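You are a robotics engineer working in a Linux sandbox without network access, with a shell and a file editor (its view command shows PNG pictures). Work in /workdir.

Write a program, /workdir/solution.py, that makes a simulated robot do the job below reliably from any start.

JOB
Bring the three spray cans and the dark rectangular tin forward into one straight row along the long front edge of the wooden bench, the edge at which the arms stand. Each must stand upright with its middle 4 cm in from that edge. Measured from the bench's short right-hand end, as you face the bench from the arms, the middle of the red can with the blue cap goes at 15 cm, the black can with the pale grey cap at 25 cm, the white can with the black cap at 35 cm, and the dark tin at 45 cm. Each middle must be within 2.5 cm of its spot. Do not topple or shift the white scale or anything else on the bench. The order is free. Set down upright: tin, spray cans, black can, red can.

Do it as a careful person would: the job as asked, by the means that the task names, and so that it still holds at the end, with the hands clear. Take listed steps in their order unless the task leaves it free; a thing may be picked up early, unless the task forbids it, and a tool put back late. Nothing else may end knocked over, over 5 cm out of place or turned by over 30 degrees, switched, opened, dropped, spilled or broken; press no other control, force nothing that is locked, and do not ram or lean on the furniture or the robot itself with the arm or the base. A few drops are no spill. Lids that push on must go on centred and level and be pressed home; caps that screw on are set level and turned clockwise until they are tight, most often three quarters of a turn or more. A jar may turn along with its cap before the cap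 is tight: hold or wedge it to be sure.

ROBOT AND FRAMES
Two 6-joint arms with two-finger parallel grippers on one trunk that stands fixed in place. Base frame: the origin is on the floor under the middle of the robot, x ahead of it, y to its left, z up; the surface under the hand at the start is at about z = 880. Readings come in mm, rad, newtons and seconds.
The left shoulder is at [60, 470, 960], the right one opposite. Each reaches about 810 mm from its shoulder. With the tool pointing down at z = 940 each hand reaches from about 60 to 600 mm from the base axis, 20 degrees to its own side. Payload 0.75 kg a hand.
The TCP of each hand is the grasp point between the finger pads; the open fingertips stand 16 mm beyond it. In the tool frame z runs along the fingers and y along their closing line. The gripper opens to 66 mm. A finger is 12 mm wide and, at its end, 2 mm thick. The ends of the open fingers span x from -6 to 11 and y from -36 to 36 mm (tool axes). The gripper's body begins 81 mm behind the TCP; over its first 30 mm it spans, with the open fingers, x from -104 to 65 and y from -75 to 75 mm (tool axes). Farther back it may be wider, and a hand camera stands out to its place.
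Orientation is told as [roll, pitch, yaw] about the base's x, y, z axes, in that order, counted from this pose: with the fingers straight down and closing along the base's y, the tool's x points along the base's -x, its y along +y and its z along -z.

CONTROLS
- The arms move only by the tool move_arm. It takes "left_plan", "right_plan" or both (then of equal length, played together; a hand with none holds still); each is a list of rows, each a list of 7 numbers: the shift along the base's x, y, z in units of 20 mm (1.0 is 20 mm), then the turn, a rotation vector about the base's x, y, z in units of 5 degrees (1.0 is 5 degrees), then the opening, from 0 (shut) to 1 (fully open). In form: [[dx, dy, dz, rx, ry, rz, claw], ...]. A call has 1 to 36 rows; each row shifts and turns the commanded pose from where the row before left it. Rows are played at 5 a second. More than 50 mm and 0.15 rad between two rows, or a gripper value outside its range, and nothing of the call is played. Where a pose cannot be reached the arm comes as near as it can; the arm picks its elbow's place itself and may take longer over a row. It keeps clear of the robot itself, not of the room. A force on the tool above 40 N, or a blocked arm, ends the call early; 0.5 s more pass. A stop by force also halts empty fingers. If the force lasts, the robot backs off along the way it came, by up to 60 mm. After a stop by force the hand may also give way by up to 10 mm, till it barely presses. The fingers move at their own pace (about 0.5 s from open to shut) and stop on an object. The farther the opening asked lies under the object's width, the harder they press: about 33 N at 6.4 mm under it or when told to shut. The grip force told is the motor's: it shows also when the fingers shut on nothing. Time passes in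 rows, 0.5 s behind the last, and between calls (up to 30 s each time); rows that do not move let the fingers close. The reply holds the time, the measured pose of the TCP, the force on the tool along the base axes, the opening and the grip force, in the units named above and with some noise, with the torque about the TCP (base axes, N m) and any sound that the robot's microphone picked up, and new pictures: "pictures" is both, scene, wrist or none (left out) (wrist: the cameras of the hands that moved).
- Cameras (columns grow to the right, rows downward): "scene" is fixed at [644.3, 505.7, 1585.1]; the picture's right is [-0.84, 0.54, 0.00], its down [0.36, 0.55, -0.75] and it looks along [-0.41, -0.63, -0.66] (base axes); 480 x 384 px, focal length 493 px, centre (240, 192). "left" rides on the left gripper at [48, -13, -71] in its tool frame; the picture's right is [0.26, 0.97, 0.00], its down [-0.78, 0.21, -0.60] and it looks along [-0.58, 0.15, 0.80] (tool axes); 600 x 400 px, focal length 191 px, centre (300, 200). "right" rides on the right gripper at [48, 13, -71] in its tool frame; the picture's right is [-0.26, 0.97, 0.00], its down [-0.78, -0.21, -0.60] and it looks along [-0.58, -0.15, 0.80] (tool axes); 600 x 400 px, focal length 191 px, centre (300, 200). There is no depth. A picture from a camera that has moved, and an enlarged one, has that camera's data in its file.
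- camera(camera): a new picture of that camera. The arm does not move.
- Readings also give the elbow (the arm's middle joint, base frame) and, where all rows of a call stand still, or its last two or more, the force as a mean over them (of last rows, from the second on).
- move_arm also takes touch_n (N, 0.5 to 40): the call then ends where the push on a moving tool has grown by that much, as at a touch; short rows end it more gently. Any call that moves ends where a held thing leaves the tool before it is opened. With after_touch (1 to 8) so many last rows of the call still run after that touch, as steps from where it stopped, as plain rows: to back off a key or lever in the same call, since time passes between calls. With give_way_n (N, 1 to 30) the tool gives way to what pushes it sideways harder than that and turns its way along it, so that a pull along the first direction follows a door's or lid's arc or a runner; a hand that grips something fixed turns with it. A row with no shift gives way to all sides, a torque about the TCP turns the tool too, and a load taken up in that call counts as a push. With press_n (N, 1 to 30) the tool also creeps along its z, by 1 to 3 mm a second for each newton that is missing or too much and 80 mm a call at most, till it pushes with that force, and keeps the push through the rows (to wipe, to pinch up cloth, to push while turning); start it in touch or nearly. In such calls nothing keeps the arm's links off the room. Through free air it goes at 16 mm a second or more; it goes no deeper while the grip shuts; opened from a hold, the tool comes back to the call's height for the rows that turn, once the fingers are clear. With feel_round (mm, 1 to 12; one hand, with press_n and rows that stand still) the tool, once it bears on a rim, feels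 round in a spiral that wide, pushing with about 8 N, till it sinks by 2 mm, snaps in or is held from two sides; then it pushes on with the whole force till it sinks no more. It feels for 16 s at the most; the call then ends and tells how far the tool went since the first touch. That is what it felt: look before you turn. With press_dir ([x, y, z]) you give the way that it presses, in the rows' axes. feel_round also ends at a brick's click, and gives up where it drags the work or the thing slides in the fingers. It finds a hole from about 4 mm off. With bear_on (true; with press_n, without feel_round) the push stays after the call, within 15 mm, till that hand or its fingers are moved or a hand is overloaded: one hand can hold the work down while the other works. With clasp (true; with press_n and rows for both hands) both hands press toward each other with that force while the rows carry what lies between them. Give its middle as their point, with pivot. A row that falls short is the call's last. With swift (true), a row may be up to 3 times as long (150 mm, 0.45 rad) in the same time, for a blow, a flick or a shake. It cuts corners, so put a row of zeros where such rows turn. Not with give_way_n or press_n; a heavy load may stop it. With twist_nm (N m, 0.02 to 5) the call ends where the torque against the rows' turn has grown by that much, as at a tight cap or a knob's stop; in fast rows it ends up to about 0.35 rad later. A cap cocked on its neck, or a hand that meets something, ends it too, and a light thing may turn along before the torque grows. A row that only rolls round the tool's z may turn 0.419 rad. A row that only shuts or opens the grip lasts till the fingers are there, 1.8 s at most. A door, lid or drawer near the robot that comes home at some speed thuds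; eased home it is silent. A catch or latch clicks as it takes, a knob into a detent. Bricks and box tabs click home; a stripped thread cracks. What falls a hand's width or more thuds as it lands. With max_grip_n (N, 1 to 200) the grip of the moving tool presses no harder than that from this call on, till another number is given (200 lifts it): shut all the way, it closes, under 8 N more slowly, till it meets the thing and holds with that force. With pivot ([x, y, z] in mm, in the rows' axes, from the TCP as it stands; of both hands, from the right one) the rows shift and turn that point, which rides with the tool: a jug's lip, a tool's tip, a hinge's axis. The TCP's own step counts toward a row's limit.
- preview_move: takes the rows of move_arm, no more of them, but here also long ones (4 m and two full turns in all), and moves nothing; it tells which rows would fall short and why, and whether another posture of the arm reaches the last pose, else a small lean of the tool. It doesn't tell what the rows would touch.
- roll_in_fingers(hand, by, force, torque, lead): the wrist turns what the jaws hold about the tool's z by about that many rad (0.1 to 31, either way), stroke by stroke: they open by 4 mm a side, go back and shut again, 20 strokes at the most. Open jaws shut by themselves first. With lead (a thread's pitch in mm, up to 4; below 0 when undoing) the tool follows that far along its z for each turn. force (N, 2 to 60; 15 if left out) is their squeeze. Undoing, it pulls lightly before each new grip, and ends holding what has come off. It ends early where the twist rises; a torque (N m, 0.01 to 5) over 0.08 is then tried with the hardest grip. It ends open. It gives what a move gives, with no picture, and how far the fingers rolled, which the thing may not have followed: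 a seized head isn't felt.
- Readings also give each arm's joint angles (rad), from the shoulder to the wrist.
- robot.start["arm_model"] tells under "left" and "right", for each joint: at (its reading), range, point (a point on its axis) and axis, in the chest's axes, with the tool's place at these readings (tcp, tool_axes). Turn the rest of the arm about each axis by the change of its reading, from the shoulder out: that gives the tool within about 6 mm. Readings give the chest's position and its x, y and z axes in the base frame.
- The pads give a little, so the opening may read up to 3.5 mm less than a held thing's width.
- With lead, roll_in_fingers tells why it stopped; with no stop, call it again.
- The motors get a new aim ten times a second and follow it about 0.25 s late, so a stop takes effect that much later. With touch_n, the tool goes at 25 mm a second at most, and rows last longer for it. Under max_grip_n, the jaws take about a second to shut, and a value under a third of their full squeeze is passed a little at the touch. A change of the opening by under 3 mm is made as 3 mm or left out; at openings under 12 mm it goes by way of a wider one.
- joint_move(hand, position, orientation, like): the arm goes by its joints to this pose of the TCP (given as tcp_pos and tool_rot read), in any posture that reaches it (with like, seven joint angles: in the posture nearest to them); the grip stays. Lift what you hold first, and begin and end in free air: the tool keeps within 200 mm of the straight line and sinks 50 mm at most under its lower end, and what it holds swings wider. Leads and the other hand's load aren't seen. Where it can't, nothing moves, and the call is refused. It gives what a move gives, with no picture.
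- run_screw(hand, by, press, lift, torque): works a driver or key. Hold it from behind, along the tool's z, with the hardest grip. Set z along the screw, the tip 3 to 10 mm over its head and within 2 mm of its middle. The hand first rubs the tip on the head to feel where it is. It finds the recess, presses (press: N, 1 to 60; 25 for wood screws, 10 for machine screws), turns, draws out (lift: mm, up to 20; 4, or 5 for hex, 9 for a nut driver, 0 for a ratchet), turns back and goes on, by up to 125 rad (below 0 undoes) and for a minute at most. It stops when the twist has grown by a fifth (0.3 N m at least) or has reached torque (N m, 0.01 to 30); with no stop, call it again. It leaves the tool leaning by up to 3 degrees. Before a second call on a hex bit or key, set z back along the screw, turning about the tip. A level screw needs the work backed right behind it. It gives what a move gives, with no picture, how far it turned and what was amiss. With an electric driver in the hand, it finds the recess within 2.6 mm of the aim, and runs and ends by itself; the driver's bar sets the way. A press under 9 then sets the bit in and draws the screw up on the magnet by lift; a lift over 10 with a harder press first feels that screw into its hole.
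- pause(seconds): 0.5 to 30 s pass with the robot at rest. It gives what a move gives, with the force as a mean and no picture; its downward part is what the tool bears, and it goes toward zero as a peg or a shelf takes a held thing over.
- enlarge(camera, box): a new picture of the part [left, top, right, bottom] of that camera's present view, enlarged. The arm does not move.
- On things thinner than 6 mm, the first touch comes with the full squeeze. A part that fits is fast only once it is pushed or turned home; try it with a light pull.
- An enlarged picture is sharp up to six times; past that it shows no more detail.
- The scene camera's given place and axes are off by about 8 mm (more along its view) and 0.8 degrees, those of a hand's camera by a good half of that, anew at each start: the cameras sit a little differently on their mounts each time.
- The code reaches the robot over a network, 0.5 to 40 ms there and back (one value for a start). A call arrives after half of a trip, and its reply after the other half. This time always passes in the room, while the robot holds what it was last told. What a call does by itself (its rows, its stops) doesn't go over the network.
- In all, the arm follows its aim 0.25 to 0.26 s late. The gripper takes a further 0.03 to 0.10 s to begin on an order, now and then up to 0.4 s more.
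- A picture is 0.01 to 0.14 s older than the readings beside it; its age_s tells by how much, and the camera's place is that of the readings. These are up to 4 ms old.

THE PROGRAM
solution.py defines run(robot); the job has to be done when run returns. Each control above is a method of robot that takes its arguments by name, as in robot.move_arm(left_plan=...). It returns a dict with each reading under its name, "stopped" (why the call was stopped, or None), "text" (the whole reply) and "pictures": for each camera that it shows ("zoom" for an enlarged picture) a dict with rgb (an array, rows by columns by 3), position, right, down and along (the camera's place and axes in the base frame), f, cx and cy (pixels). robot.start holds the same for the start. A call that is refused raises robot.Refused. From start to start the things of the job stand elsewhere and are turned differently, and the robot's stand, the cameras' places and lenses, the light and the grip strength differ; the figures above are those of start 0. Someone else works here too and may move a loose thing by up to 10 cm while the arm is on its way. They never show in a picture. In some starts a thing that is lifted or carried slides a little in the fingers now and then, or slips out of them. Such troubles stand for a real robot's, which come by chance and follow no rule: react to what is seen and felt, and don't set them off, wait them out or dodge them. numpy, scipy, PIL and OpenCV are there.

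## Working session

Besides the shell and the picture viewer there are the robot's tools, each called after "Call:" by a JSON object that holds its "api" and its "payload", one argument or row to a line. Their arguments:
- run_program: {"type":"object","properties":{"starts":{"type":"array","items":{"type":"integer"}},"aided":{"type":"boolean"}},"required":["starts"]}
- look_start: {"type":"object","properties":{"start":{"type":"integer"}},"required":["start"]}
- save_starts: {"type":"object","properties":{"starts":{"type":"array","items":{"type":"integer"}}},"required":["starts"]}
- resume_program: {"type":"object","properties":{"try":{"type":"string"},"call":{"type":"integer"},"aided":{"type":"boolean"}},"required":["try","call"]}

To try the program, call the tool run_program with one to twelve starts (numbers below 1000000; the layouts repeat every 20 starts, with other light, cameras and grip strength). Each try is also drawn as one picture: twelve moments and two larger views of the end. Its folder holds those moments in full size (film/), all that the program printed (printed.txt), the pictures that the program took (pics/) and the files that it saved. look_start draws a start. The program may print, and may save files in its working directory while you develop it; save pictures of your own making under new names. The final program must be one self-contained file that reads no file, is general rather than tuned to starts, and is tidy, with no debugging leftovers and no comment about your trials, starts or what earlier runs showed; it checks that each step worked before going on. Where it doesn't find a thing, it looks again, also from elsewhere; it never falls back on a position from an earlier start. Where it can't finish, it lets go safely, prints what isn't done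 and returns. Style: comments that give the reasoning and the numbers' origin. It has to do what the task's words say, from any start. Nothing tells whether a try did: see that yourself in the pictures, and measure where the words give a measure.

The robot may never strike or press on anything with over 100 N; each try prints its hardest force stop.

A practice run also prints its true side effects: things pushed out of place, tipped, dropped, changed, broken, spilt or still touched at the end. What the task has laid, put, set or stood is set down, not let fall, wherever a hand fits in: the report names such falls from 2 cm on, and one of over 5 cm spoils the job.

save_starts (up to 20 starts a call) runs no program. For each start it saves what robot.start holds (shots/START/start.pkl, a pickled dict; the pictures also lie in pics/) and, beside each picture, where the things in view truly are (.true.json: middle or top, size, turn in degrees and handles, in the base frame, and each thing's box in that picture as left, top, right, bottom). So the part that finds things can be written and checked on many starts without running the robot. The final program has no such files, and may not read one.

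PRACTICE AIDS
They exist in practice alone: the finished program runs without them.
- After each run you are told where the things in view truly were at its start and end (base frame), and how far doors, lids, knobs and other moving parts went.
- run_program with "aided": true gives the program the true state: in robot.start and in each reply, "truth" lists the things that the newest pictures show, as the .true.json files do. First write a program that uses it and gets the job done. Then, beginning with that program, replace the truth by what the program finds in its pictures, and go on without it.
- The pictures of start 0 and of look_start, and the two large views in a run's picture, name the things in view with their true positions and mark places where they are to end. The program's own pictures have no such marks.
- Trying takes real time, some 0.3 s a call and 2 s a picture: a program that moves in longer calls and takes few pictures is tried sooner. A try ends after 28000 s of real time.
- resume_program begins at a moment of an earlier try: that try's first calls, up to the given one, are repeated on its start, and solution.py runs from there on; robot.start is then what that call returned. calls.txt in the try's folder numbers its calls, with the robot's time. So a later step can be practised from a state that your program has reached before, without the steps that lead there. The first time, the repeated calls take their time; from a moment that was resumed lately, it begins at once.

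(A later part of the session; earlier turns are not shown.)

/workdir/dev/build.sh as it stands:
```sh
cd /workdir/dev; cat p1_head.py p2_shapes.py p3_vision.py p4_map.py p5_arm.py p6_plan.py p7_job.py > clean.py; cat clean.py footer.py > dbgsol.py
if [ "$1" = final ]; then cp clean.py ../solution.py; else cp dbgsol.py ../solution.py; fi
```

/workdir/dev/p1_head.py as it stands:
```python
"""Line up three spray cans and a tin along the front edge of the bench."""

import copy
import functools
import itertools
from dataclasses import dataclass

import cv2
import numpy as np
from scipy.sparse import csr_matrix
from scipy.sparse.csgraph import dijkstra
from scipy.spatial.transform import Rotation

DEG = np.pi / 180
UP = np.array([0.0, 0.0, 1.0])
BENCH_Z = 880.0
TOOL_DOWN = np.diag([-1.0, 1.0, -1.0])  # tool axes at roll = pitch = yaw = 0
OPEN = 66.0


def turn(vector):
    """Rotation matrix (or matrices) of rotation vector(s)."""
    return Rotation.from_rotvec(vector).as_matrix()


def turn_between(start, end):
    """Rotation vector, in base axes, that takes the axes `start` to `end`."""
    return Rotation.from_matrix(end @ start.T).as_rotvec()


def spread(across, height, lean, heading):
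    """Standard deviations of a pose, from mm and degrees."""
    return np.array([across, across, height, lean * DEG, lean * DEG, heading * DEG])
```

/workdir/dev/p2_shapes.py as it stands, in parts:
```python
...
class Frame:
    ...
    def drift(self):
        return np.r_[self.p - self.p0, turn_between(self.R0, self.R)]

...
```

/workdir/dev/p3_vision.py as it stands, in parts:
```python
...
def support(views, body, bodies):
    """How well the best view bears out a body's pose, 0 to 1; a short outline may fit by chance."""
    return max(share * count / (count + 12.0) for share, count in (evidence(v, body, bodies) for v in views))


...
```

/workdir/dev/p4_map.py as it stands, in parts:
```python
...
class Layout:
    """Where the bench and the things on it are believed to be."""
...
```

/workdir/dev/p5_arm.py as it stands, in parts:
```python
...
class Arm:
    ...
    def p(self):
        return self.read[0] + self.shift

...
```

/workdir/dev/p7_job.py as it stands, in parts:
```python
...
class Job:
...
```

```bash
cd /workdir; cat dev/p7_job.py dev/footer.py
```

```text
# ---------------------------------------------------------------------------
# The job.
# ---------------------------------------------------------------------------

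GOOD_ENOUGH = 15.0  # mm from a spot; the job allows 25, and the cameras measure to about 4
MOST_TRANSFERS = 16


class Job:
    def __init__(self, robot):
        self.robot, self.layout = robot, Layout()
        self.right, self.left = self.arms = [Arm(robot, "right"), Arm(robot, "left")]
        picture = robot.start["pictures"]["scene"]
        self.scene = Frame(picture["position"], camera_axes(picture).T, spread(6.0, 6.0, 0.5, 0.5))
        self.held, self.in_hand = None, None

    # -- looking --

    def other(self, arm):
        return self.left if arm is self.right else self.right

    def picture(self, camera):
        return self.robot.camera(camera=camera)["pictures"][camera]

    def scene_view(self, picture):
        return View(picture, self.scene, np.zeros(3), np.eye(3), self.left.screens() + self.right.screens())

    def look(self, arms, scene=False):
        """Update the layout and the arms' errors from new pictures; returns the bodies confirmed."""
        views = [arm.view(self.picture(arm.side), self.other(arm)) for arm in arms]
        held = self.held
        if held:
            held.known = False  # it rides with the camera, so it tells nothing of the hand's pose
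        for view in views:
            self.layout.locate(view)
        if held:
            hand = views[0].carrier
            held.put(hand.to_base(self.in_hand[0]), hand.R @ self.in_hand[1], HELD)
            held.known = True
            align(held, views, self.layout.bodies, [held], self.layout.rng)
        if scene:
            views.append(self.scene_view(self.picture("scene")))
        seen = self.layout.update(views, held)
        for arm, view in zip(arms, views):
            arm.learn(view.carrier)
        if held in seen:
            self.in_hand = (views[0].carrier.to_local(held.p), views[0].carrier.R.T @ held.R)
        return seen

    def rest_pose(self, arm):
        return arm.shoulder + (190, 0, 230), 0.0, 20 * DEG

    def overlook(self, arm, inward, along):
        """Take a hand high over a place on the bench, or as near to it as the arm goes with ease."""
        wanted = self.layout.bench.to_base((inward, along, 310))
        rest, _, rest_tilt = self.rest_pose(arm)
        for share in np.linspace(0, 1, 21):
            p, tilt = wanted + share * (rest - wanted), 5 * DEG + share * (rest_tilt - 5 * DEG)
            if arm.slack(p, tool_axes(0.0, tilt)) > 20:
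                break
        arm.travel(p, 0.0, tilt)

    def measure_bench(self):
        """Find the bench and the things, and with them the errors of all three cameras."""
        layout, first = self.layout, self.robot.start["pictures"]
        views = [self.scene_view(first["scene"])]
        for body in layout.bodies:
            layout.search(body, views)
        layout.refine(views)
        self.overlook(self.right, 60, 130)
        self.overlook(self.left, 60, 560)
        for arm in self.arms:
            picture = self.picture(arm.side)
            arm.calibrate_camera([first[arm.side], picture], layout.rng)
            views.append(arm.view(picture, self.other(arm)))
            layout.locate(views[-1])
        views[0] = self.scene_view(self.picture("scene"))
        for body in layout.known():
            body.believe(UNBOUND)
        layout.update(views)
        for arm, view in zip(self.arms, views[1:]):
            arm.learn(view.carrier)
        layout.bench.believe(FIXED)
        self.scene.believe(spread(1.0, 1.0, 0.05, 0.05))

    def survey(self):
        """Look the whole bench over, from further places for as long as a thing is not confirmed."""
        seen = set()
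        for right, left in (((10, 200), (10, 540)), ((120, 60), (120, 480)), ((130, 280), (150, 720))):
            self.overlook(self.left, *left)
            self.overlook(self.right, *right)
            seen = {body for body in seen if body.known} | set(self.look(self.arms, scene=True))
            if seen >= set(self.layout.things):
                break
        return seen

    # -- handling --

    def approach(self, plan):
        """Bring the open fingers round the thing's top, looking on the way."""
        arm, thing = plan.arm, plan.thing
        others = [body for body in self.layout.loose if body.known]
        planned = np.array([body.p for body in others])
        azimuth = plan.pick

        def station(back):
            R = tool_axes(azimuth, plan.tilt)
            return grip_place(thing.p, thing, R) - back * R[:, 2], R

        def check():
            nonlocal azimuth
            if thing not in self.look([arm]):
                thing.known = False
                raise Setback(f"the {thing.name} is not where it was")
            if np.abs(np.array([body.p for body in others]) - planned).max() > 10:
                raise Setback("something was moved")
            if thing.symmetry:
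                azimuth += (thing.yaw - azimuth + np.pi / 2) % np.pi - np.pi / 2

        arm.travel(station(FAR)[0], azimuth, plan.tilt)
        check()
        arm.move([station(NEAR)], 80.0)
        for _ in range(3):
            arm.settle(*station(NEAR), 2.0)
            check()
            if abs((station(NEAR)[0] - arm.p) @ arm.R[:, 1]) < 2.5:
                break
        else:
            raise Setback(f"the hand does not come into line with the {thing.name}")
        arm.move([station(NEAR / 2)], 50.0, onward=True)
        arm.move([station(0)], 50.0, onward=True)
        arm.settle(*station(0), 3.0, 2)
        try:
            check()
        except Setback:
            self.withdraw(arm)
            raise
        return azimuth

    def withdraw(self, arm):
        arm.move([(arm.p - FAR * arm.R[:, 2], arm.R)], 70.0)

    def holding(self, arm, thing):
        width = thing.size[1] if thing.symmetry else thing.size[1] - 7
        return width - 8 < arm.opening < width + 8

    def carrying_pose(self, arm, foot, azimuth, tilt):
        """The hand's pose at which the held thing is upright with its foot at `foot`."""
        offset, axes = self.in_hand
        R = tool_axes(azimuth, tilt)
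        R = Rotation.align_vectors([UP], [R @ axes[:, 2]])[0].as_matrix() @ R
        return foot - R @ offset, R

    def transfer(self, plan):
        arm, thing, layout = plan.arm, plan.thing, self.layout
        idle = self.other(arm)
        if np.linalg.norm(idle.p - self.rest_pose(idle)[0]) > 30:
            idle.travel(*self.rest_pose(idle))
        azimuth = self.approach(plan)
        self.in_hand = ((thing.p - arm.p) @ arm.R, arm.R.T @ thing.R)
        arm.set_grip(0.0)
        self.held = thing
        try:
            if not self.holding(arm, thing):
                raise Setback(f"the fingers did not close on the {thing.name}")
            arm.settle(arm.p + UP * LIFT, arm.R, 3.0)
            self.look([arm], scene=True)
            stations = resample(plan.way, 13)
            azimuths = np.linspace(azimuth, plan.place, len(stations))
            for first in range(0, 12, 4):
                poses = [self.carrying_pose(arm, stations[k] + UP * LIFT, azimuths[k], plan.tilt)
                         for k in range(first + 1, first + 5)]
                arm.move(poses, 60.0, onward=True)
                self.look([arm])
                if not self.holding(arm, thing):
                    raise Setback(f"the {thing.name} slipped")
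            arm.settle(*self.carrying_pose(arm, layout.spot(thing) + UP * LIFT, plan.place, plan.tilt), 3.0)
        finally:
            self.set_down(arm)

    def set_down(self, arm):
        thing = self.held
        if self.holding(arm, thing):
            height = arm.to_base(self.in_hand[0])[2] - BENCH_Z
            arm.move([(arm.p - UP * (height - 3), arm.R)], 30.0, onward=True)
            arm.play([[0.0] * 7] * 8, press_n=4, press_dir=[0, 0, -1])
            arm.aim = arm.read
            self.look([arm])
        foot = arm.to_base(self.in_hand[0])
        thing.put(np.r_[foot[:2], BENCH_Z], turn(UP * thing.yaw), FOUND)
        self.held = None
        arm.set_grip(1.0)
        self.withdraw(arm)
        self.look([arm])

    def work(self):
        layout = self.layout
        self.measure_bench()
        for _ in range(MOST_TRANSFERS):
            if not all(thing.known for thing in layout.things):
                self.survey()
            waiting = [t for t in layout.things if t.known and layout.miss(t) > GOOD_ENOUGH]
            if not waiting:
                self.survey()
                if all(layout.miss(thing) <= GOOD_ENOUGH for thing in layout.things):
                    return
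                continue
            plan = plan_next(layout, self.arms, waiting)
            try:
                self.transfer(plan)
            except Setback as setback:
                print(f"Looking again: {setback}.")


def run(robot):
    job = Job(robot)
    job.work()
    for thing in job.layout.things:
        print(f"{thing.name}: {job.layout.miss(thing):.0f} mm from its spot")


# ---- development only ----
import pickle as _pk, time as _tm, traceback as _tb
_NM={'red can':'leak finder can','black can':'cutting oil can','white can':'primer spray can','tin':'chalk line tin','scale':'parts scale'}
_run=run
class _Rec:
    def __init__(s,robot): s.r=robot; s.start=robot.start; s.Refused=robot.Refused; s.log=[('start',{},robot.start)]; s.truth={}; s.clock=0; s.take(robot.start)
    def take(s,r):
        s.clock=r.get('clock',s.clock)
        for t in r.get('truth',[]): s.truth[t['name']]=t
    def __getattr__(s,n):
        def f(**k):
            r=getattr(s.r,n)(**k); s.log.append((n,k,r)); s.take(r)
            if n=='move_arm':
                for h in ('left','right'):
                    if h+'_plan' in k:
                        P=np.array(k[h+'_plan']); ex=[l for l in r['text'].split('\n') if not l.startswith(('left_','right_','clock','chest')) and 'allow a turn' not in l]
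                        print(f"   #{len(s.log)-1} t{r['clock']} {h[0]} n{len(P)} d{(P[:,:3].sum(0)*20).round(1)} at{r[h+'_tcp_pos']} F{r[h+'_wrist_force']} w{r[h+'_gripper_width']}",{a:b for a,b in k.items() if 'plan' not in a and a!='pictures'} or '',ex or '')
            return r
        return f
def _wrap():
    up=Layout.update
    def update(self,views,*a,**k):
        t0=_tm.process_time(); seen=up(self,views,*a,**k); o=''
        for b in self.loose:
            t=_R.truth.get(_NM[b.name]); e=''
            if t and b.known: e=str(np.round(b.middle-t['centre']).astype(int)).replace(' ',',').replace(',,',',').replace(',,',',')+(f"L{np.degrees(b.lean):.0f}/{t['tilt']}" if b.lean>.01 or t['tilt'] else '')+(f" z{b.p[2]-880:.0f}" if abs(b.p[2]-880)>.9 else '')
            o+=f" {b.name[:3]}{'' if b.known else '?'} {support(views,b,self.bodies):.2f}{e}"
        print(f" LOOK#{len(_R.log)-1} {len(views)}v b{support(views,self.bench,self.bodies):.2f}{o} drift",*[np.r_[v.carrier.drift()[:3],np.degrees(v.carrier.drift()[3:])].round(0).astype(int) for v in views if v.size[0]==600])
        return seen
    Layout.update=update
    tr=Job.transfer
    def transfer(self,p):
        print(f"PLAN {p.thing.name} {p.arm.side} cost {p.cost:.1f} tilt {p.tilt/DEG:.0f} az {p.pick/DEG:.0f}->{p.place/DEG:.0f} way {p.way[:,:2].round().astype(int).tolist()} bench {self.layout.bench.p.round(1)}")
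        return tr(self,p)
    Job.transfer=transfer
_wrap()
def run(robot):
    global _R
    _R=_Rec(robot)
    try: _run(_R)
    except Exception: print(_tb.format_exc()); raise
    finally:
        if not getattr(robot,'replay',False):
            _pk.dump(_R.log,open('log.pkl','wb'))
```

Call:
{"api": "run_program", "payload": {
  "starts": [0],
  "aided": true
}}

```text
start 0: the program ran to its end; ended at 154 s after 120 calls; force stops 0; side effects: none; picture: runs/005_start0/film.png
truly, at the start (base frame, mm): chalk line tin middle [386.0, 230.0, 937.0], turned -94.0 degrees; primer spray can middle [435.0, -127.0, 975.0], turned 173.0 degrees; cutting oil can middle [496.0, -256.0, 970.0], turned -52.0 degrees; leak finder can middle [424.0, -354.0, 965.0], turned -24.0 degrees; scale tare button middle [425.0, -30.0, 919.0], slid to -0.0 (shut 0.0, open 4.0); parts scale middle [500.0, 30.0, 900.0], turned -90.0 degrees; outlet tester middle [624.0, 230.0, 1020.0], turned -90.0 degrees
truly, at the end (base frame, mm): chalk line tin middle [294.0, 41.0, 937.0], turned -93.0 degrees; island north edge top [330.0, 750.0, 880.0], turned 90.0 degrees; primer spray can middle [290.0, -47.0, 975.0], turned 173.0 degrees; cutting oil can middle [284.0, -150.0, 970.0], turned -37.0 degrees; leak finder can middle [286.0, -246.0, 965.0], turned -24.0 degrees; scale tare button middle [425.0, -30.0, 919.0], slid to -0.0 (shut 0.0, open 4.0); parts scale middle [500.0, 30.0, 900.0], turned -90.0 degrees; outlet tester middle [624.0, 230.0, 1020.0], turned -90.0 degrees
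truly, parts that move: scale tare button slides from 0 (shut) to 4 (open) mm: -0 at the start, -0 to -0 on the way, -0 at the end; ground fault reset button slides from 0 (shut) to 4 (open) mm: -0 at the start, -0 to -0 on the way, -0 at the end; ground fault test button slides from 0 (shut) to 4 (open) mm: -0 at the start, -0 to -0 on the way, -0 at the end; fuses drawer slides from 0 (shut) to 270 (open) mm: 0 at the start, 0 to 0 on the way, 0 at the end; test pump lever turns from 0 (shut) to 28 (open) degrees: -0 at the start, -0 to -0 on the way, -0 at the end
 0  0]
   #96 t126.1 r n5 d[  8.7   7.9 -24. ] at[417.8, -361.8, 1049.0] F[0.6, -1.9, 6.3] w65.5  
   #97 t127.8 r n6 d[  8.6   8.3 -27.9] at[426.2, -355.0, 1020.9] F[2.2, -0.9, 7.0] w65.5  
 LOOK#98 1v b0.76 red 0.63[,0,-1,0] bla 0.33[1,1,0] whi 0.58[1,1,0] tin 0.00[2,0,0] sca 0.59[3,0,1] drift [-1 -1 -1  0  0  0]
   #99 t129.8 r n3 d[0. 0. 0.] at[426.2, -354.2, 1020.4] F[-0.6, -0.2, 6.5] w38.5  
   #100 t131.2 r n4 d[ 0.  0. 15.] at[425.1, -353.8, 1027.3] F[-10.9, -2.3, -8.1] w38.5  
   #101 t132.3 r n3 d[ 1.1 -0.4  8.1] at[426.2, -354.2, 1032.9] F[-7.7, -2.5, -8.5] w38.5  
 LOOK#103 2v b0.87 red 0.68[,2,-1,1]L1/1 z14 bla 0.72[1,0,0] whi 0.84[1,0,0] tin 0.70[2,2,0] sca 0.85[3,1,1] drift [2 1 1 0 0 0]
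   #104 t134.7 r n7 d[-41.7  39.7   1.2] at[388.5, -313.6, 1032.8] F[14.6, 4.1, 2.6] w38.5  
 LOOK#105 1v b0.73 red 0.68[,1,-1,0]L1/1 z13 bla 0.50[1,0,0] whi 0.57[1,0,0] tin 0.00[2,2,0] sca 0.17[3,2,1] drift [-2  2  0  0  0  0]
   #106 t137.2 r n7 d[-46.6  33.5   1.7] at[341.4, -280.1, 1035.9] F[12.1, 7.4, 2.8] w38.5  
 LOOK#107 1v b0.83 red 0.66[,1,-1,0]L0/1 z16 bla 0.54[1,0,0] whi 0.00[1,0,0] tin 0.00[2,2,0] sca 0.14[3,2,1] drift [-2  2  0  0  0  0]
   #108 t139.7 r n7 d[-47.2  27.   -1.2] at[294.6, -251.8, 1035.9] F[10.1, 8.3, 0.8] w38.5  
 LOOK#109 1v b0.92 red 0.61[,2,-1,0]L1/1 z15 bla 0.62[1,0,0] whi 0.58[1,0,0] tin 0.00[2,2,0] sca 0.20[3,2,1] drift [-1  1 -1  0  1  0]
   #110 t141.7 r n5 d[  0.   0. -12.] at[292.6, -252.5, 1026.4] F[7.8, 5.9, 3.3] w38.5  
   #111 t143.8 r n8 d[0. 0. 0.] at[293.3, -251.5, 1020.7] F[8.2, 5.8, 10.4] w38.5 {'press_n': 4, 'press_dir': [0, 0, -1]} 
 LOOK#112 1v b0.94 red 0.58[2,0,0]L1/1 bla 0.66[1,0,0] whi 0.65[1,0,0] tin 0.00[2,2,0] sca 0.00[3,2,1] drift [0 1 0 0 0 0]
   #113 t145.6 r n3 d[0. 0. 0.] at[292.7, -251.5, 1020.2] F[1.4, 2.8, 3.4] w65.5  
   #114 t148.1 r n10 d[-31.  -30.4  89.8] at[262.7, -281.8, 1102.1] F[3.1, 1.1, -8.4] w65.5  
 LOOK#115 1v b0.93 red 0.75[,2,-1,0] bla 0.75[1,0,0] whi 0.66[2,1,0] tin 0.00[2,2,0] sca 0.71[3,0,1] drift [-1  0  1  0  0  1]
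   #116 t151.2 l n11 d[ 1.230e+01 -3.304e+02 -2.000e-01] at[260.3, 135.4, 1179.2] F[-9.1, 17.8, -18.7] w65.5  
   #117 t153.7 r n10 d[ 3.7 74.7 74.9] at[264.9, -208.0, 1183.7] F[-8.4, -11.4, -13.9] w65.5  
 LOOK#120 3v b0.91 red 0.76[,1,-1,0] bla 0.73[1,0,0] whi 0.83[2,1,0] tin 0.69[1,2,0] sca 0.83[3,1,1] drift [ 0  0 -3  2  3  2] [-2 -1 -3  0  5 -3]
red can: 5 mm from its spot
black can: 6 mm from its spot
white can: 4 mm from its spot
tin: 7 mm from its spot
```

View /workdir/runs/005_start0/film.png

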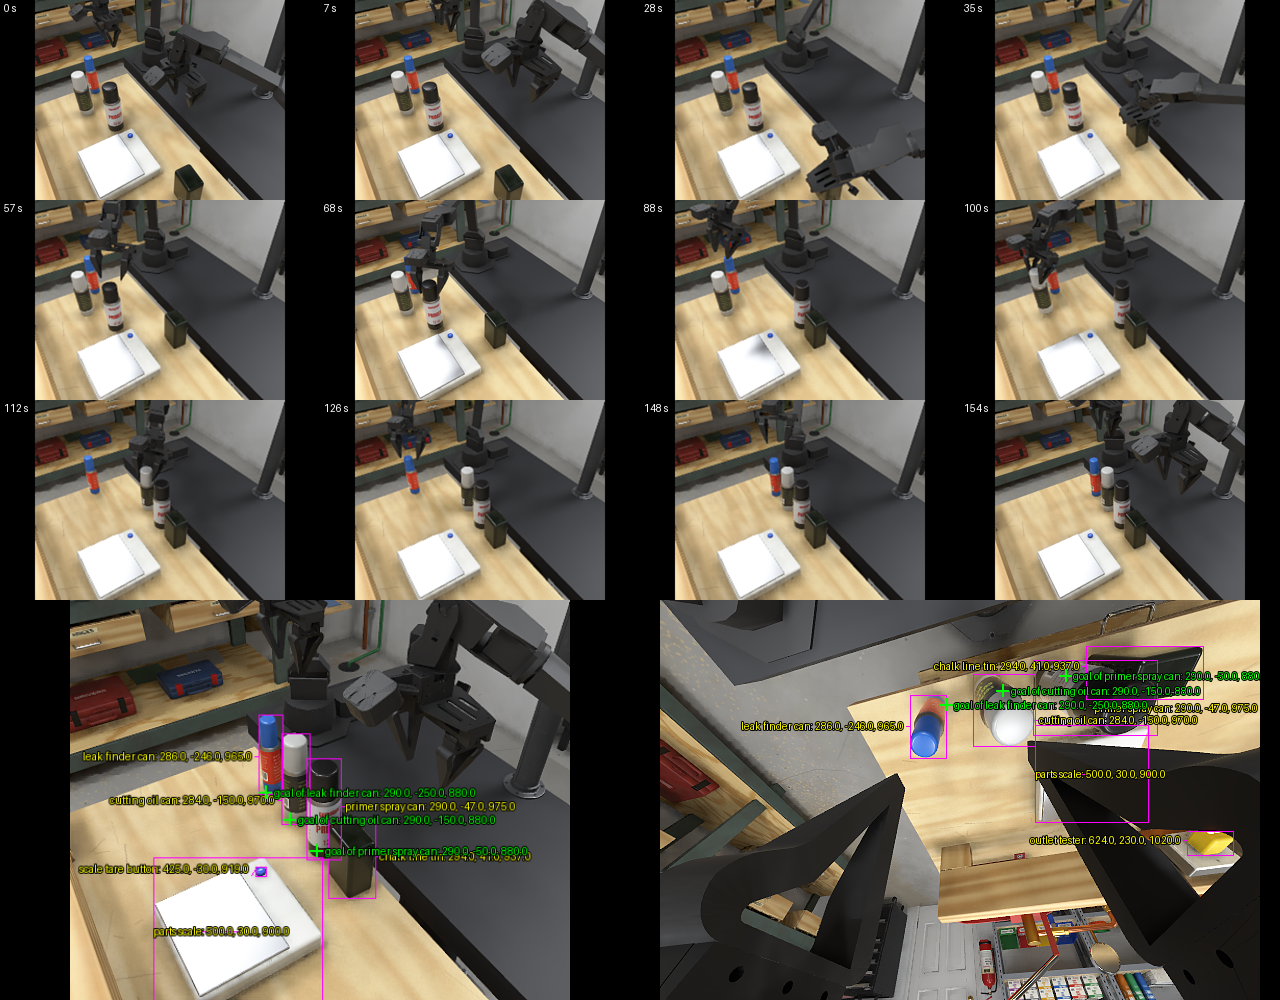

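```bash
cd /workdir; cat runs/005_start0/printed.txt; ls runs/005_start0 runs/005_start0/pics | head -80
```

```text
   #1 t4.5 r n5 d[-50.2  46.7  72.9] at[303.2, -270.1, 1183.8] F[2.0, -2.4, -8.5] w66.1  
   #2 t6.4 l n7 d[ 17.2 106.3 110. ] at[306.3, 150.6, 1186.9] F[12.5, -19.5, 18.0] w66.1  
 LOOK#5 3v b0.90 red 0.77[,2,-3,0] bla 0.80[,3,-2,0] whi 0.84[3,0,0] tin 0.66[3,4,0] sca 0.80[3,2,1] drift [-1  5  4  4  0  0] [-1  3  5 -2  2  2]
PLAN tin left cost 1.5 tilt 25 az -93->-93 way [[389, 234], [352, 189], [292, 49]] bench [ 250.9 -400.5  880. ]
   #6 t11.5 r n8 d[ -48.1 -202.4   -3.8] at[253.3, -474.1, 1188.5] F[5.4, 2.0, 11.5] w66.1  
   #7 t15.9 l n19 d[  89.7  112.6 -132.6] at[391.4, 272.1, 1065.7] F[5.1, -0.7, 7.0] w66.1  
 LOOK#8 1v b0.80 red 0.46[,1,-3,0] bla 0.57[,3,-2,0] whi 0.68[3,0,0] tin 0.91[2,3,0] sca 0.72[6,1,1] drift [ 4  1  4 -5  0  2]
   #9 t17.7 l n5 d[ -6.1 -20.8 -42.3] at[386.1, 252.3, 1025.9] F[3.9, 0.2, 6.9] w66.1  
   #10 t18.8 l n3 d[  0.6  -2.9 -11. ] at[386.1, 249.4, 1013.4] F[4.5, -0.8, 6.2] w66.1  
 LOOK#11 1v b0.81 red 0.59[,1,-2,0] bla 0.60[,3,-2,0] whi 0.73[,3,-1,0] tin 0.92[3,3,0] sca 0.65[7,1,1] drift [ 0  0 -2  0  0  0]
   #12 t20.6 l n5 d[ -0.2 -11.3 -23. ] at[386.7, 239.3, 990.8] F[2.7, -0.1, 7.0] w66.1  
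   #13 t22.1 l n5 d[ -1.6 -13.4 -26.7] at[384.5, 225.8, 964.6] F[3.2, -1.2, 7.3] w66.1  
 LOOK#14 1v b0.79 red 0.60[,1,-3,0] bla 0.55[,3,-2,0] whi 0.75[3,0,0] tin 0.85[2,4,0] sca 0.47[7,0,1] drift [ 0  0 -1  0  0  1]
   #15 t23.7 l n3 d[0. 0. 0.] at[384.4, 225.0, 964.3] F[3.3, 0.8, 9.4] w49.7  
   #16 t25.1 l n4 d[ 0.  0. 15.] at[381.9, 226.8, 966.7] F[-7.9, 5.4, -8.5] w49.7  
   #17 t26.4 l n4 d[ 2.5 -1.8 12.6] at[384.5, 223.5, 974.1] F[-4.3, 1.8, -11.8] w49.7  
   #18 t27.5 l n3 d[-0.1  1.5  5.2] at[384.9, 224.0, 977.5] F[6.3, -4.5, -7.1] w49.7  
 LOOK#20 2v b0.84 red 0.78[,2,-3,0] bla 0.79[,3,-2,0] whi 0.84[,3,-1,0] tin 0.71[,1,2,-1] z12 sca 0.83[3,1,1] drift [-1 -1 -1  0  0  0]
   #21 t30.1 l n8 d[-41.2 -52.7   2.9] at[343.9, 173.5, 982.8] F[6.5, -2.8, -5.0] w49.7  
 LOOK#22 1v b0.48 red 0.63[,2,-4,0] bla 0.50[,3,-2,0] whi 0.73[,2,-1,0] tin 0.58[2,2,0]L1/1 z18 sca 0.72[4,2,1] drift [0 0 1 0 1 0]
   #23 t32.7 l n9 d[-27.4 -66.8  -3. ] at[316.0, 108.7, 988.0] F[-9.7, 12.2, -5.8] w49.7  
 LOOK#24 1v b0.54 red 0.71[,2,-4,0] bla 0.00[,3,-2,0] whi 0.62[,3,-1,0] tin 0.62[,1,1,-1]L1/1 z22 sca 0.72[3,2,1] drift [-1  0  0  0  0  0]
   #25 t35.4 l n9 d[-26.5 -66.2  -7.5] at[290.3, 42.0, 977.7] F[-9.2, 15.2, -6.2] w49.7  
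 LOOK#26 1v b0.29 red 0.73[,2,-4,0] bla 0.00[,3,-2,0] whi 0.00[,3,-1,0] tin 0.65[,2,4,-1]L1/1 z13 sca 0.54[2,1,1] drift [0 2 1 1 1 0]
   #27 t37.2 l n3 d[-1.  -2.   2.2] at[290.7, 37.7, 979.6] F[3.1, -1.7, 1.7] w49.7  
   #28 t38.6 l n4 d[  0.    0.  -11.5] at[290.9, 37.2, 973.9] F[2.0, -3.5, 3.6] w49.7  
   #29 t40.7 l n8 d[0. 0. 0.] at[291.0, 35.8, 964.6] F[2.1, -0.8, 8.7] w49.7 {'press_n': 4, 'press_dir': [0, 0, -1]} 
 LOOK#30 1v b0.33 red 0.66[,2,-3,0] bla 0.00[,3,-2,0] whi 0.00[,3,-1,0] tin 0.56[,1,4,-3]L1/1 z-3 sca 0.40[2,1,1] drift [1 0 0 0 0 0]
   #31 t42.7 l n3 d[0. 0. 0.] at[291.2, 36.0, 964.1] F[3.1, -3.4, 6.5] w65.5  
   #32 t45.2 l n10 d[ 1.1 45.3 88.8] at[290.6, 80.2, 1034.8] F[-1.5, -0.5, -9.4] w65.5  
 LOOK#33 1v b0.83 red 0.73[,4,-3,0] bla 0.00[,3,-2,0] whi 0.68[,4,-1,0] tin 0.92[1,3,0] sca 0.65[3,0,1] drift [-1  0  1  0  0 -1]
PLAN white can right cost 0.6 tilt 25 az 45->45 way [[439, -128], [401, -131], [361, -111], [291, -51]] bench [ 250.9 -400.5  880. ]
   #34 t50.6 l n18 d[-43.4 385.  129.5] at[250.0, 464.4, 1178.9] F[1.4, 0.7, -9.7] w65.5  
   #35 t53.6 r n12 d[161.8 315.  -52.6] at[412.2, -163.6, 1132.3] F[-10.8, -10.0, -8.4] w66.1  
 LOOK#36 1v b0.85 red 0.00[,4,-3,0] bla 0.66[,2,-1,0] whi 0.76[,3,-1,0] tin 0.52[2,1,0] sca 0.73[2,0,1] drift [ 1 -1  0  1 -2 -2]
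   #37 t55.4 r n5 d[ 10.7  13.3 -38.5] at[422.4, -148.2, 1097.0] F[-3.0, -1.9, 2.4] w66.1  
   #38 t56.5 r n3 d[ 1.   1.7 -1.9] at[422.9, -146.4, 1093.2] F[-9.2, -7.7, -4.7] w66.1  
   #39 t57.7 r n3 d[ 0.5 -0.1  1.9] at[423.8, -147.0, 1093.7] F[-10.8, -11.6, -8.2] w66.1  
 LOOK#40 1v b0.84 red 0.00[,4,-3,0] bla 0.60[,2,-1,0] whi 0.74[,3,-1,0] tin 0.39[2,0,0] sca 0.69[2,0,1] drift [0 0 0 0 0 0]
   #41 t59.5 r n5 d[  8.2   9.  -24.4] at[430.9, -138.1, 1074.5] F[2.3, 0.1, 6.8] w66.1  
   #42 t61.2 r n6 d[  9.8   8.7 -31.5] at[440.8, -128.9, 1041.2] F[-4.7, -4.8, 1.2] w66.1  
 LOOK#43 1v b0.00 red 0.00[,4,-3,0] bla 0.51[,3,-1,0] whi 0.81[,2,-1,0] tin 0.00[2,0,0] sca 0.67[2,0,1] drift [-1  0  0  0  0  0]
   #44 t63.1 r n3 d[0. 0. 0.] at[441.0, -128.4, 1040.9] F[-6.7, -6.0, 0.0] w54.5  
   #45 t64.5 r n4 d[ 0.  0. 15.] at[440.7, -128.6, 1048.6] F[-14.8, -13.3, -10.9] w54.5  
   #46 t65.6 r n3 d[0.3 0.2 7.3] at[441.3, -127.9, 1049.0] F[-8.2, -6.9, -9.9] w54.5  
   #47 t66.8 r n3 d[-0.3 -0.5  6.9] at[442.7, -128.0, 1050.9] F[-5.3, -5.8, -12.7] w54.5  
   #48 t67.9 r n3 d[-1.7 -0.4  5. ] at[442.3, -127.4, 1051.1] F[8.7, 7.4, -2.3] w54.5  
 LOOK#50 2v b0.86 red 0.33[,3,-3,0] bla 0.77[,3,-1,0] whi 0.80[,3,-2,1] z12 tin 0.72[1,2,0] sca 0.79[3,1,1] drift [1 0 1 0 0 0]
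   #51 t70.3 r n7 d[-56.6   5.1   3.5] at[386.7, -121.9, 1057.7] F[13.9, 15.9, 2.3] w54.5  
 LOOK#52 1v b0.45 red 0.00[,3,-3,0] bla 0.54[,3,-1,0] whi 0.61[,2,-2,1] z18 tin 0.68[2,2,0] sca 0.28[3,1,1] drift [-1  1  0  0  0  0]
   #53 t72.9 r n7 d[-47.   32.1  -3. ] at[337.7, -89.7, 1056.2] F[3.3, 2.7, -7.3] w54.5  
 LOOK#54 1v b0.93 red 0.00[,3,-3,0] bla 0.65[,3,-2,0] whi 0.53[-1,-1,2]L1/1 z17 tin 0.86[1,2,0] sca 0.16[3,0,1] drift [-3  1  0  0  0  0]
   #55 t75.2 r n7 d[-39.3  37.   -1.5] at[296.5, -56.8, 1067.1] F[-6.1, -16.7, -11.7] w54.5  
 LOOK#56 1v b0.94 red 0.00[,3,-3,0] bla 0.69[,3,-2,0] whi 0.78[,2,-1,2]L2/1 z27 tin 0.38[2,2,0] sca 0.53[,3,-1,1] drift [-1  0  0  0  0  0]
   #57 t76.8 r n4 d[  2.9   4.2 -12.2] at[298.0, -51.9, 1055.8] F[-7.5, -16.6, -11.2] w54.5  
   #58 t78.4 r n5 d[  0.    0.  -12.8] at[298.5, -50.1, 1047.3] F[0.0, 1.3, 3.9] w54.4  
   #59 t80.5 r n8 d[0. 0. 0.] at[299.7, -49.6, 1042.4] F[-2.3, -7.3, -1.4] w54.4 {'press_n': 4, 'press_dir': [0, 0, -1]} 
 LOOK#60 1v b0.93 red 0.00[,3,-3,0] bla 0.51[,3,-3,0] whi 0.80[,2,-1,2]L0/1 z2 tin 0.20[2,2,0] sca 0.50[3,2,1] drift [0 0 0 0 0 0]
   #61 t82.5 r n3 d[0. 0. 0.] at[299.5, -49.9, 1042.2] F[-1.9, -3.9, 0.0] w66.1  
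   #62 t85.0 r n10 d[-29.8 -29.   90.9] at[273.6, -74.4, 1117.0] F[1.5, 0.9, -7.7] w66.1  
 LOOK#63 1v b0.90 red 0.00[,3,-3,0] bla 0.69[,2,-2,0] whi 0.77[,1,-2,0] tin 0.57[1,0,0] sca 0.69[4,3,1] drift [-2  1 -2  0  0  1]
PLAN black can right cost 1.5 tilt 25 az 15->30 way [[498, -258], [291, -151]] bench [ 250.9 -400.5  880. ]
   #64 t88.2 r n10 d[ 197.3 -195.3   -8.5] at[465.3, -273.5, 1129.0] F[0.6, 1.0, 5.9] w66.1  
 LOOK#65 1v b0.59 red 0.73[,1,-2,0] bla 0.60[,2,-1,0] whi 0.00[,1,-2,0] tin 0.00[1,0,0] sca 0.75[3,2,1] drift [ 5 -3  1  0  0  0]
   #66 t90.0 r n5 d[ 12.    8.1 -38.6] at[478.9, -265.4, 1089.8] F[0.6, 2.0, 6.6] w66.1  
   #67 t91.1 r n3 d[ 0.3 -0.4 -3.6] at[479.4, -265.5, 1085.7] F[-2.5, -1.7, 3.1] w66.1  
 LOOK#68 1v b0.65 red 0.47[,1,-1,0] bla 0.61[,2,-2,0] whi 0.00[,1,-2,0] tin 0.00[1,0,0] sca 0.82[3,0,1] drift [1 0 0 0 0 0]
   #69 t93.0 r n5 d[ 11.    3.  -25.3] at[489.8, -261.6, 1059.6] F[2.6, 2.0, 6.2] w66.1  
   #70 t94.5 r n5 d[ 12.4   2.2 -25.5] at[502.7, -260.5, 1035.1] F[1.0, 1.2, 6.5] w66.1  
 LOOK#71 1v b0.61 red 0.00[,1,-1,0] bla 0.61[,1,-3,0] whi 0.00[,1,-2,0] tin 0.00[1,0,0] sca 0.32[3,1,1] drift [ 0 -2  0  0  1 -1]
   #72 t96.1 r n3 d[0. 0. 0.] at[504.0, -260.0, 1034.3] F[-4.3, -1.2, 1.3] w50.6  
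   #73 t97.5 r n4 d[ 0.  0. 15.] at[501.4, -261.6, 1041.5] F[-14.7, -7.0, -9.1] w50.6  
   #74 t98.6 r n3 d[2.6 1.6 7.8] at[503.6, -260.2, 1045.4] F[-11.8, -4.8, -8.2] w50.6  
   #75 t99.7 r n3 d[0.4 0.2 3.9] at[505.0, -259.4, 1047.4] F[-5.8, -4.2, -6.2] w50.6  
 LOOK#77 2v b0.87 red 0.61[,2,-3,0] bla 0.78[,3,-3,1]L1/1 z14 whi 0.82[,1,-1,0] tin 0.69[1,2,0] sca 0.88[3,1,1] drift [2 0 0 0 0 0]
   #78 t102.4 r n9 d[-72.5  37.9   1.3] at[437.7, -220.0, 1045.5] F[15.3, 10.5, 0.7] w50.6  
 LOOK#79 1v b0.59 red 0.71[,3,-2,0] bla 0.46[,2,-2,1] z12 whi 0.00[,1,-1,0] tin 0.00[1,2,0] sca 0.49[4,0,1] drift [-1  2  0  0 -1  0]
   #80 t105.3 r n9 d[-72.8  33.3   3.6] at[364.5, -184.9, 1052.7] F[12.1, 11.2, 0.8] w50.6  
 LOOK#81 1v b0.61 red 0.79[,3,-3,0] bla 0.41[,2,-3,1]L1/1 z19 whi 0.76[,3,-1,0] tin 0.00[1,2,0] sca 0.55[3,0,1] drift [-2  1  0  0  0  0]
   #82 t108.5 r n9 d[-66.7  33.4  -3.8] at[296.5, -150.9, 1049.7] F[8.3, 13.8, 0.2] w50.6  
 LOOK#83 1v b0.94 red 0.78[,1,-3,0] bla 0.46[,4,-3,2]L2/1 z16 whi 0.77[,2,-1,0] tin 0.00[1,2,0] sca 0.00[3,0,1] drift [-3  0  0  0  1  0]
   #84 t110.0 r n3 d[ 4.6 -0.8 -0.7] at[298.6, -152.7, 1049.3] F[5.4, 13.7, 1.4] w50.6  
   #85 t111.6 r n5 d[  0.    0.  -12.2] at[298.5, -153.7, 1037.8] F[5.7, 13.1, 2.6] w50.6  
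   #86 t113.7 r n8 d[0. 0. 0.] at[299.1, -154.1, 1035.8] F[5.4, 10.0, 8.4] w50.6 {'press_n': 4, 'press_dir': [0, 0, -1]} 
 LOOK#87 1v b0.94 red 0.74[,1,-2,0] bla 0.51[,3,-2,1]L2/2 z2 whi 0.81[,1,-1,0] tin 0.08[1,2,0] sca 0.08[3,0,1] drift [0 0 0 0 0 0]
   #88 t115.4 r n3 d[0. 0. 0.] at[299.3, -154.9, 1034.3] F[3.9, 7.6, 3.4] w65.5  
   #89 t118.0 r n10 d[-36.1 -22.5  89.1] at[265.4, -175.6, 1115.7] F[2.6, 1.2, -8.2] w65.5  
 LOOK#90 1v b0.95 red 0.83[,2,-2,0] bla 0.66[,2,-1,0] whi 0.75[2,0,0] tin 0.40[2,0,0] sca 0.68[3,0,1] drift [0 3 0 0 0 1]
PLAN red can right cost 0.7 tilt 25 az 45->45 way [[426, -356], [361, -291], [291, -251]] bench [ 250.9 -400.5  880. ]
   #91 t120.9 r n10 d[ 142.1 -213.5   -9.6] at[404.5, -392.2, 1121.5] F[2.3, 1.6, 7.1] w65.5  
 LOOK#92 1v b0.62 red 0.76[,0,-1,0] bla 0.52[1,0,0] whi 0.64[1,1,0] tin 0.00[2,0,0] sca 0.60[3,0,1] drift [ 7 -5  4  0 -4 -2]
   #93 t122.9 r n5 d[  4.4  19.2 -42.5] at[409.4, -374.7, 1079.2] F[1.1, -2.0, 7.0] w65.5  
   #94 t124.1 r n3 d[ 0.1  3.7 -6.4] at[409.0, -370.1, 1071.4] F[1.6, -1.7, 6.3] w65.5  
 LOOK#95 1v b0.59 red 0.74[,1,-1,0] bla 0.49[0,0,0] whi 0.57[1,1,0] tin 0.00[2,0,0] sca 0.64[,2,-1,1] drift [ 1  0 -1  0  0  0]
   #96 t126.1 r n5 d[  8.7   7.9 -24. ] at[417.8, -361.8, 1049.0] F[0.6, -1.9, 6.3] w65.5  
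   #97 t127.8 r n6 d[  8.6   8.3 -27.9] at[426.2, -355.0, 1020.9] F[2.2, -0.9, 7.0] w65.5  
 LOOK#98 1v b0.76 red 0.63[,0,-1,0] bla 0.33[1,1,0] whi 0.58[1,1,0] tin 0.00[2,0,0] sca 0.59[3,0,1] drift [-1 -1 -1  0  0  0]
   #99 t129.8 r n3 d[0. 0. 0.] at[426.2, -354.2, 1020.4] F[-0.6, -0.2, 6.5] w38.5  
   #100 t131.2 r n4 d[ 0.  0. 15.] at[425.1, -353.8, 1027.3] F[-10.9, -2.3, -8.1] w38.5  
   #101 t132.3 r n3 d[ 1.1 -0.4  8.1] at[426.2, -354.2, 1032.9] F[-7.7, -2.5, -8.5] w38.5  
 LOOK#103 2v b0.87 red 0.68[,2,-1,1]L1/1 z14 bla 0.72[1,0,0] whi 0.84[1,0,0] tin 0.70[2,2,0] sca 0.85[3,1,1] drift [2 1 1 0 0 0]
   #104 t134.7 r n7 d[-41.7  39.7   1.2] at[388.5, -313.6, 1032.8] F[14.6, 4.1, 2.6] w38.5  
 LOOK#105 1v b0.73 red 0.68[,1,-1,0]L1/1 z13 bla 0.50[1,0,0] whi 0.57[1,0,0] tin 0.00[2,2,0] sca 0.17[3,2,1] drift [-2  2  0  0  0  0]
   #106 t137.2 r n7 d[-46.6  33.5   1.7] at[341.4, -280.1, 1035.9] F[12.1, 7.4, 2.8] w38.5  
 LOOK#107 1v b0.83 red 0.66[,1,-1,0]L0/1 z16 bla 0.54[1,0,0] whi 0.00[1,0,0] tin 0.00[2,2,0] sca 0.14[3,2,1] drift [-2  2  0  0  0  0]
   #108 t139.7 r n7 d[-47.2  27.   -1.2] at[294.6, -251.8, 1035.9] F[10.1, 8.3, 0.8] w38.5  
 LOOK#109 1v b0.92 red 0.61[,2,-1,0]L1/1 z15 bla 0.62[1,0,0] whi 0.58[1,0,0] tin 0.00[2,2,0] sca 0.20[3,2,1] drift [-1  1 -1  0  1  0]
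   #110 t141.7 r n5 d[  0.   0. -12.] at[292.6, -252.5, 1026.4] F[7.8, 5.9, 3.3] w38.5  
   #111 t143.8 r n8 d[0. 0. 0.] at[293.3, -251.5, 1020.7] F[8.2, 5.8, 10.4] w38.5 {'press_n': 4, 'press_dir': [0, 0, -1]} 
 LOOK#112 1v b0.94 red 0.58[2,0,0]L1/1 bla 0.66[1,0,0] whi 0.65[1,0,0] tin 0.00[2,2,0] sca 0.00[3,2,1] drift [0 1 0 0 0 0]
   #113 t145.6 r n3 d[0. 0. 0.] at[292.7, -251.5, 1020.2] F[1.4, 2.8, 3.4] w65.5  
   #114 t148.1 r n10 d[-31.  -30.4  89.8] at[262.7, -281.8, 1102.1] F[3.1, 1.1, -8.4] w65.5  
 LOOK#115 1v b0.93 red 0.75[,2,-1,0] bla 0.75[1,0,0] whi 0.66[2,1,0] tin 0.00[2,2,0] sca 0.71[3,0,1] drift [-1  0  1  0  0  1]
   #116 t151.2 l n11 d[ 1.230e+01 -3.304e+02 -2.000e-01] at[260.3, 135.4, 1179.2] F[-9.1, 17.8, -18.7] w65.5  
   #117 t153.7 r n10 d[ 3.7 74.7 74.9] at[264.9, -208.0, 1183.7] F[-8.4, -11.4, -13.9] w65.5  
 LOOK#120 3v b0.91 red 0.76[,1,-1,0] bla 0.73[1,0,0] whi 0.83[2,1,0] tin 0.69[1,2,0] sca 0.83[3,1,1] drift [ 0  0 -3  2  3  2] [-2 -1 -3  0  5 -3]
red can: 5 mm from its spot
black can: 6 mm from its spot
white can: 4 mm from its spot
tin: 7 mm from its spot
runs/005_start0:
calls.txt
film
film.png
pics
printed.txt
solution.py

runs/005_start0/pics:
000_left.json
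000_left.png
000_right.json
000_right.png
000_scene.json
000_scene.png
004_right.json
004_right.png
005_left.json
005_left.png
006_scene.json
006_scene.png
010_left.json
010_left.png
013_left.json
013_left.png
017_left.json
017_left.png
023_left.json
023_left.png
024_scene.json
024_scene.png
026_left.json
026_left.png
028_left.json
028_left.png
031_left.json
031_left.png
036_left.json
036_left.png
039_left.json
039_left.png
043_right.json
043_right.png
048_right.json
048_right.png
051_right.json
051_right.png
058_right.json
058_right.png
059_scene.json
059_scene.png
061_right.json
061_right.png
063_right.json
063_right.png
066_right.json
066_right.png
071_right.json
071_right.png
074_right.json
074_right.png
077_right.json
077_right.png
080_right.json
080_right.png
084_right.json
084_right.png
090_right.json
090_right.png
091_scene.json
091_scene.png
093_right.json
093_right.png
096_right.json
096_right.png
098_right.json
098_right.png
103_right.json
103_right.png
107_right.json
```

```bash
cd /workdir; head -30 runs/005_start0/calls.txt | cut -c1-220; ls -la runs/003_start0 | head; cat runs/005_start0/pics/010_left.json
```

```text
1 4.5 s move_arm
2 6.4 s move_arm
3 6.5 s camera
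4 6.8 s camera
5 7.0 s camera
6 11.5 s move_arm
7 15.9 s move_arm
8 15.9 s camera
9 17.7 s move_arm
10 18.8 s move_arm
11 18.8 s camera
12 20.6 s move_arm
13 22.1 s move_arm
14 22.2 s camera
15 23.7 s move_arm
16 25.1 s move_arm
17 26.4 s move_arm
18 27.5 s move_arm
19 27.6 s camera
20 27.7 s camera
21 30.1 s move_arm
22 30.1 s camera
23 32.7 s move_arm
24 32.7 s camera
25 35.4 s move_arm
26 35.4 s camera
27 37.2 s move_arm
28 38.6 s move_arm
29 40.7 s move_arm
30 40.7 s camera
total 9440
drwxr-xr-x 4 agent agent    4096 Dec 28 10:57 .
drwxr-xr-x 6 agent agent    4096 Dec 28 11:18 ..
-rw-r--r-- 1 agent agent     909 Jan  1  1970 calls.txt
drwxr-xr-x 2 agent agent    4096 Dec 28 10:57 film
-rw-r--r-- 1 agent agent 1344311 Jan  1  1970 film.png
-rw-r--r-- 1 agent agent 8281277 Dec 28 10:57 log.pkl
drwxr-xr-x 2 agent agent    4096 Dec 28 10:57 pics
-rw-r--r-- 1 agent agent    8556 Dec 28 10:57 printed.txt
-rw-r--r-- 1 agent agent    2871 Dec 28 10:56 solution.py
{"position": [384.7, 348.2, 1105.9], "right": [0.9848, 0.1402, -0.103], "down": [0.1539, -0.4268, 0.8912], "along": [0.081, -0.8934, -0.4419], "f": 190.7, "cx": 300.0, "cy": 200.0, "age_s": 0.09}
```

```bash
cd /workdir/dev; cat > footer.py <<'EOF'


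# ---- development only ----
import pickle as _pk, time as _tm, traceback as _tb, builtins as _bi, io as _io
_NM={'red can':'leak finder can','black can':'cutting oil can','white can':'primer spray can','tin':'chalk line tin','scale':'parts scale'}
_run=run
_F=_io.StringIO()
def _p(*a): _bi.print(*a,file=_F)
def print(*a): _bi.print(*a); _p('>>>',*a)
def _s(v): return '['+','.join(str(int(round(x))) for x in v)+']'
def _strip(r):
    r=dict(r); r['pictures']={c:{k:v for k,v in p.items() if k!='rgb'} for c,p in r.get('pictures',{}).items()}; return r
class _Rec:
    def __init__(s,robot): s.r=robot; s.start=robot.start; s.Refused=robot.Refused; s.log=[('start',{},_strip(robot.start))]; s.truth={}; s.clock=0; s.take(robot.start)
    def take(s,r):
        s.clock=r.get('clock',s.clock)
        for t in r.get('truth',[]): s.truth[t['name']]=t
    def __getattr__(s,n):
        def f(**k):
            r=getattr(s.r,n)(**k); s.log.append((n,k,_strip(r))); s.take(r)
            if n=='move_arm':
                for h in ('left','right'):
                    if h+'_plan' in k:
                        P=np.array(k[h+'_plan']); ex=[l for l in r['text'].split('\n') if not l.startswith(('left_','right_','clock','chest')) and 'allow a turn' not in l]
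                        _p(f"   #{len(s.log)-1} t{r['clock']} {h[0]} n{len(P)} d{_s(P[:,:3].sum(0)*20)} at{_s(r[h+'_tcp_pos'])} F{_s(r[h+'_wrist_force'])} w{r[h+'_gripper_width']}",{a:b for a,b in k.items() if 'plan' not in a and a!='pictures'} or '',ex or '')
            return r
        return f
def _wrap():
    up=Layout.update
    def update(self,views,*a,**k):
        t0=_tm.process_time(); seen=up(self,views,*a,**k); o=''
        for b in self.loose:
            t=_R.truth.get(_NM[b.name]); e=''
            if t and b.known: e=_s(b.middle-t['centre'])
            if b.known: e+=(f"L{np.degrees(b.lean):.0f}/{t['tilt'] if t else ''}" if b.lean>.01 or (t and t['tilt']) else '')+(f"z{b.p[2]-880:.0f}/{t['centre'][2]-880-b.size[2]/2 if t else 0:.0f}" if abs(b.p[2]-880)>1.4 else '')
            o+=f" {b.name[:3]}{'' if b.known else '?'} {support(views,b,self.bodies):.2f}{e}"
        _p(f" LOOK#{len(_R.log)-1} {len(views)}v b{support(views,self.bench,self.bodies):.2f}{o} drift",*[_s(np.r_[v.carrier.drift()[:3],np.degrees(v.carrier.drift()[3:])]) for v in views if v.size[0]==600],f"{_tm.process_time()-t0:.1f}s")
        if globals().get('_HOOK'): _HOOK(self,views,len(_R.log)-1)
        return seen
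    Layout.update=update
    tr=Job.transfer
    def transfer(self,p):
        _p(f"PLAN {p.thing.name} {p.arm.side} cost {p.cost:.1f} tilt {p.tilt/DEG:.0f} az {p.pick/DEG:.0f}->{p.place/DEG:.0f} way {p.way[:,:2].round().astype(int).tolist()} bench {self.layout.bench.p.round(1)}")
        return tr(self,p)
    Job.transfer=transfer
_wrap()
def run(robot):
    global _R
    _R=_Rec(robot)
    try: _run(_R)
    except Exception: print(_tb.format_exc()); raise
    finally:
        if not getattr(robot,'replay',False):
            _pk.dump(_R.log,open('log.pkl','wb')); open('dbg.txt','w').write(_F.getvalue())
EOF
sh build.sh
```

```text
(no output)
```

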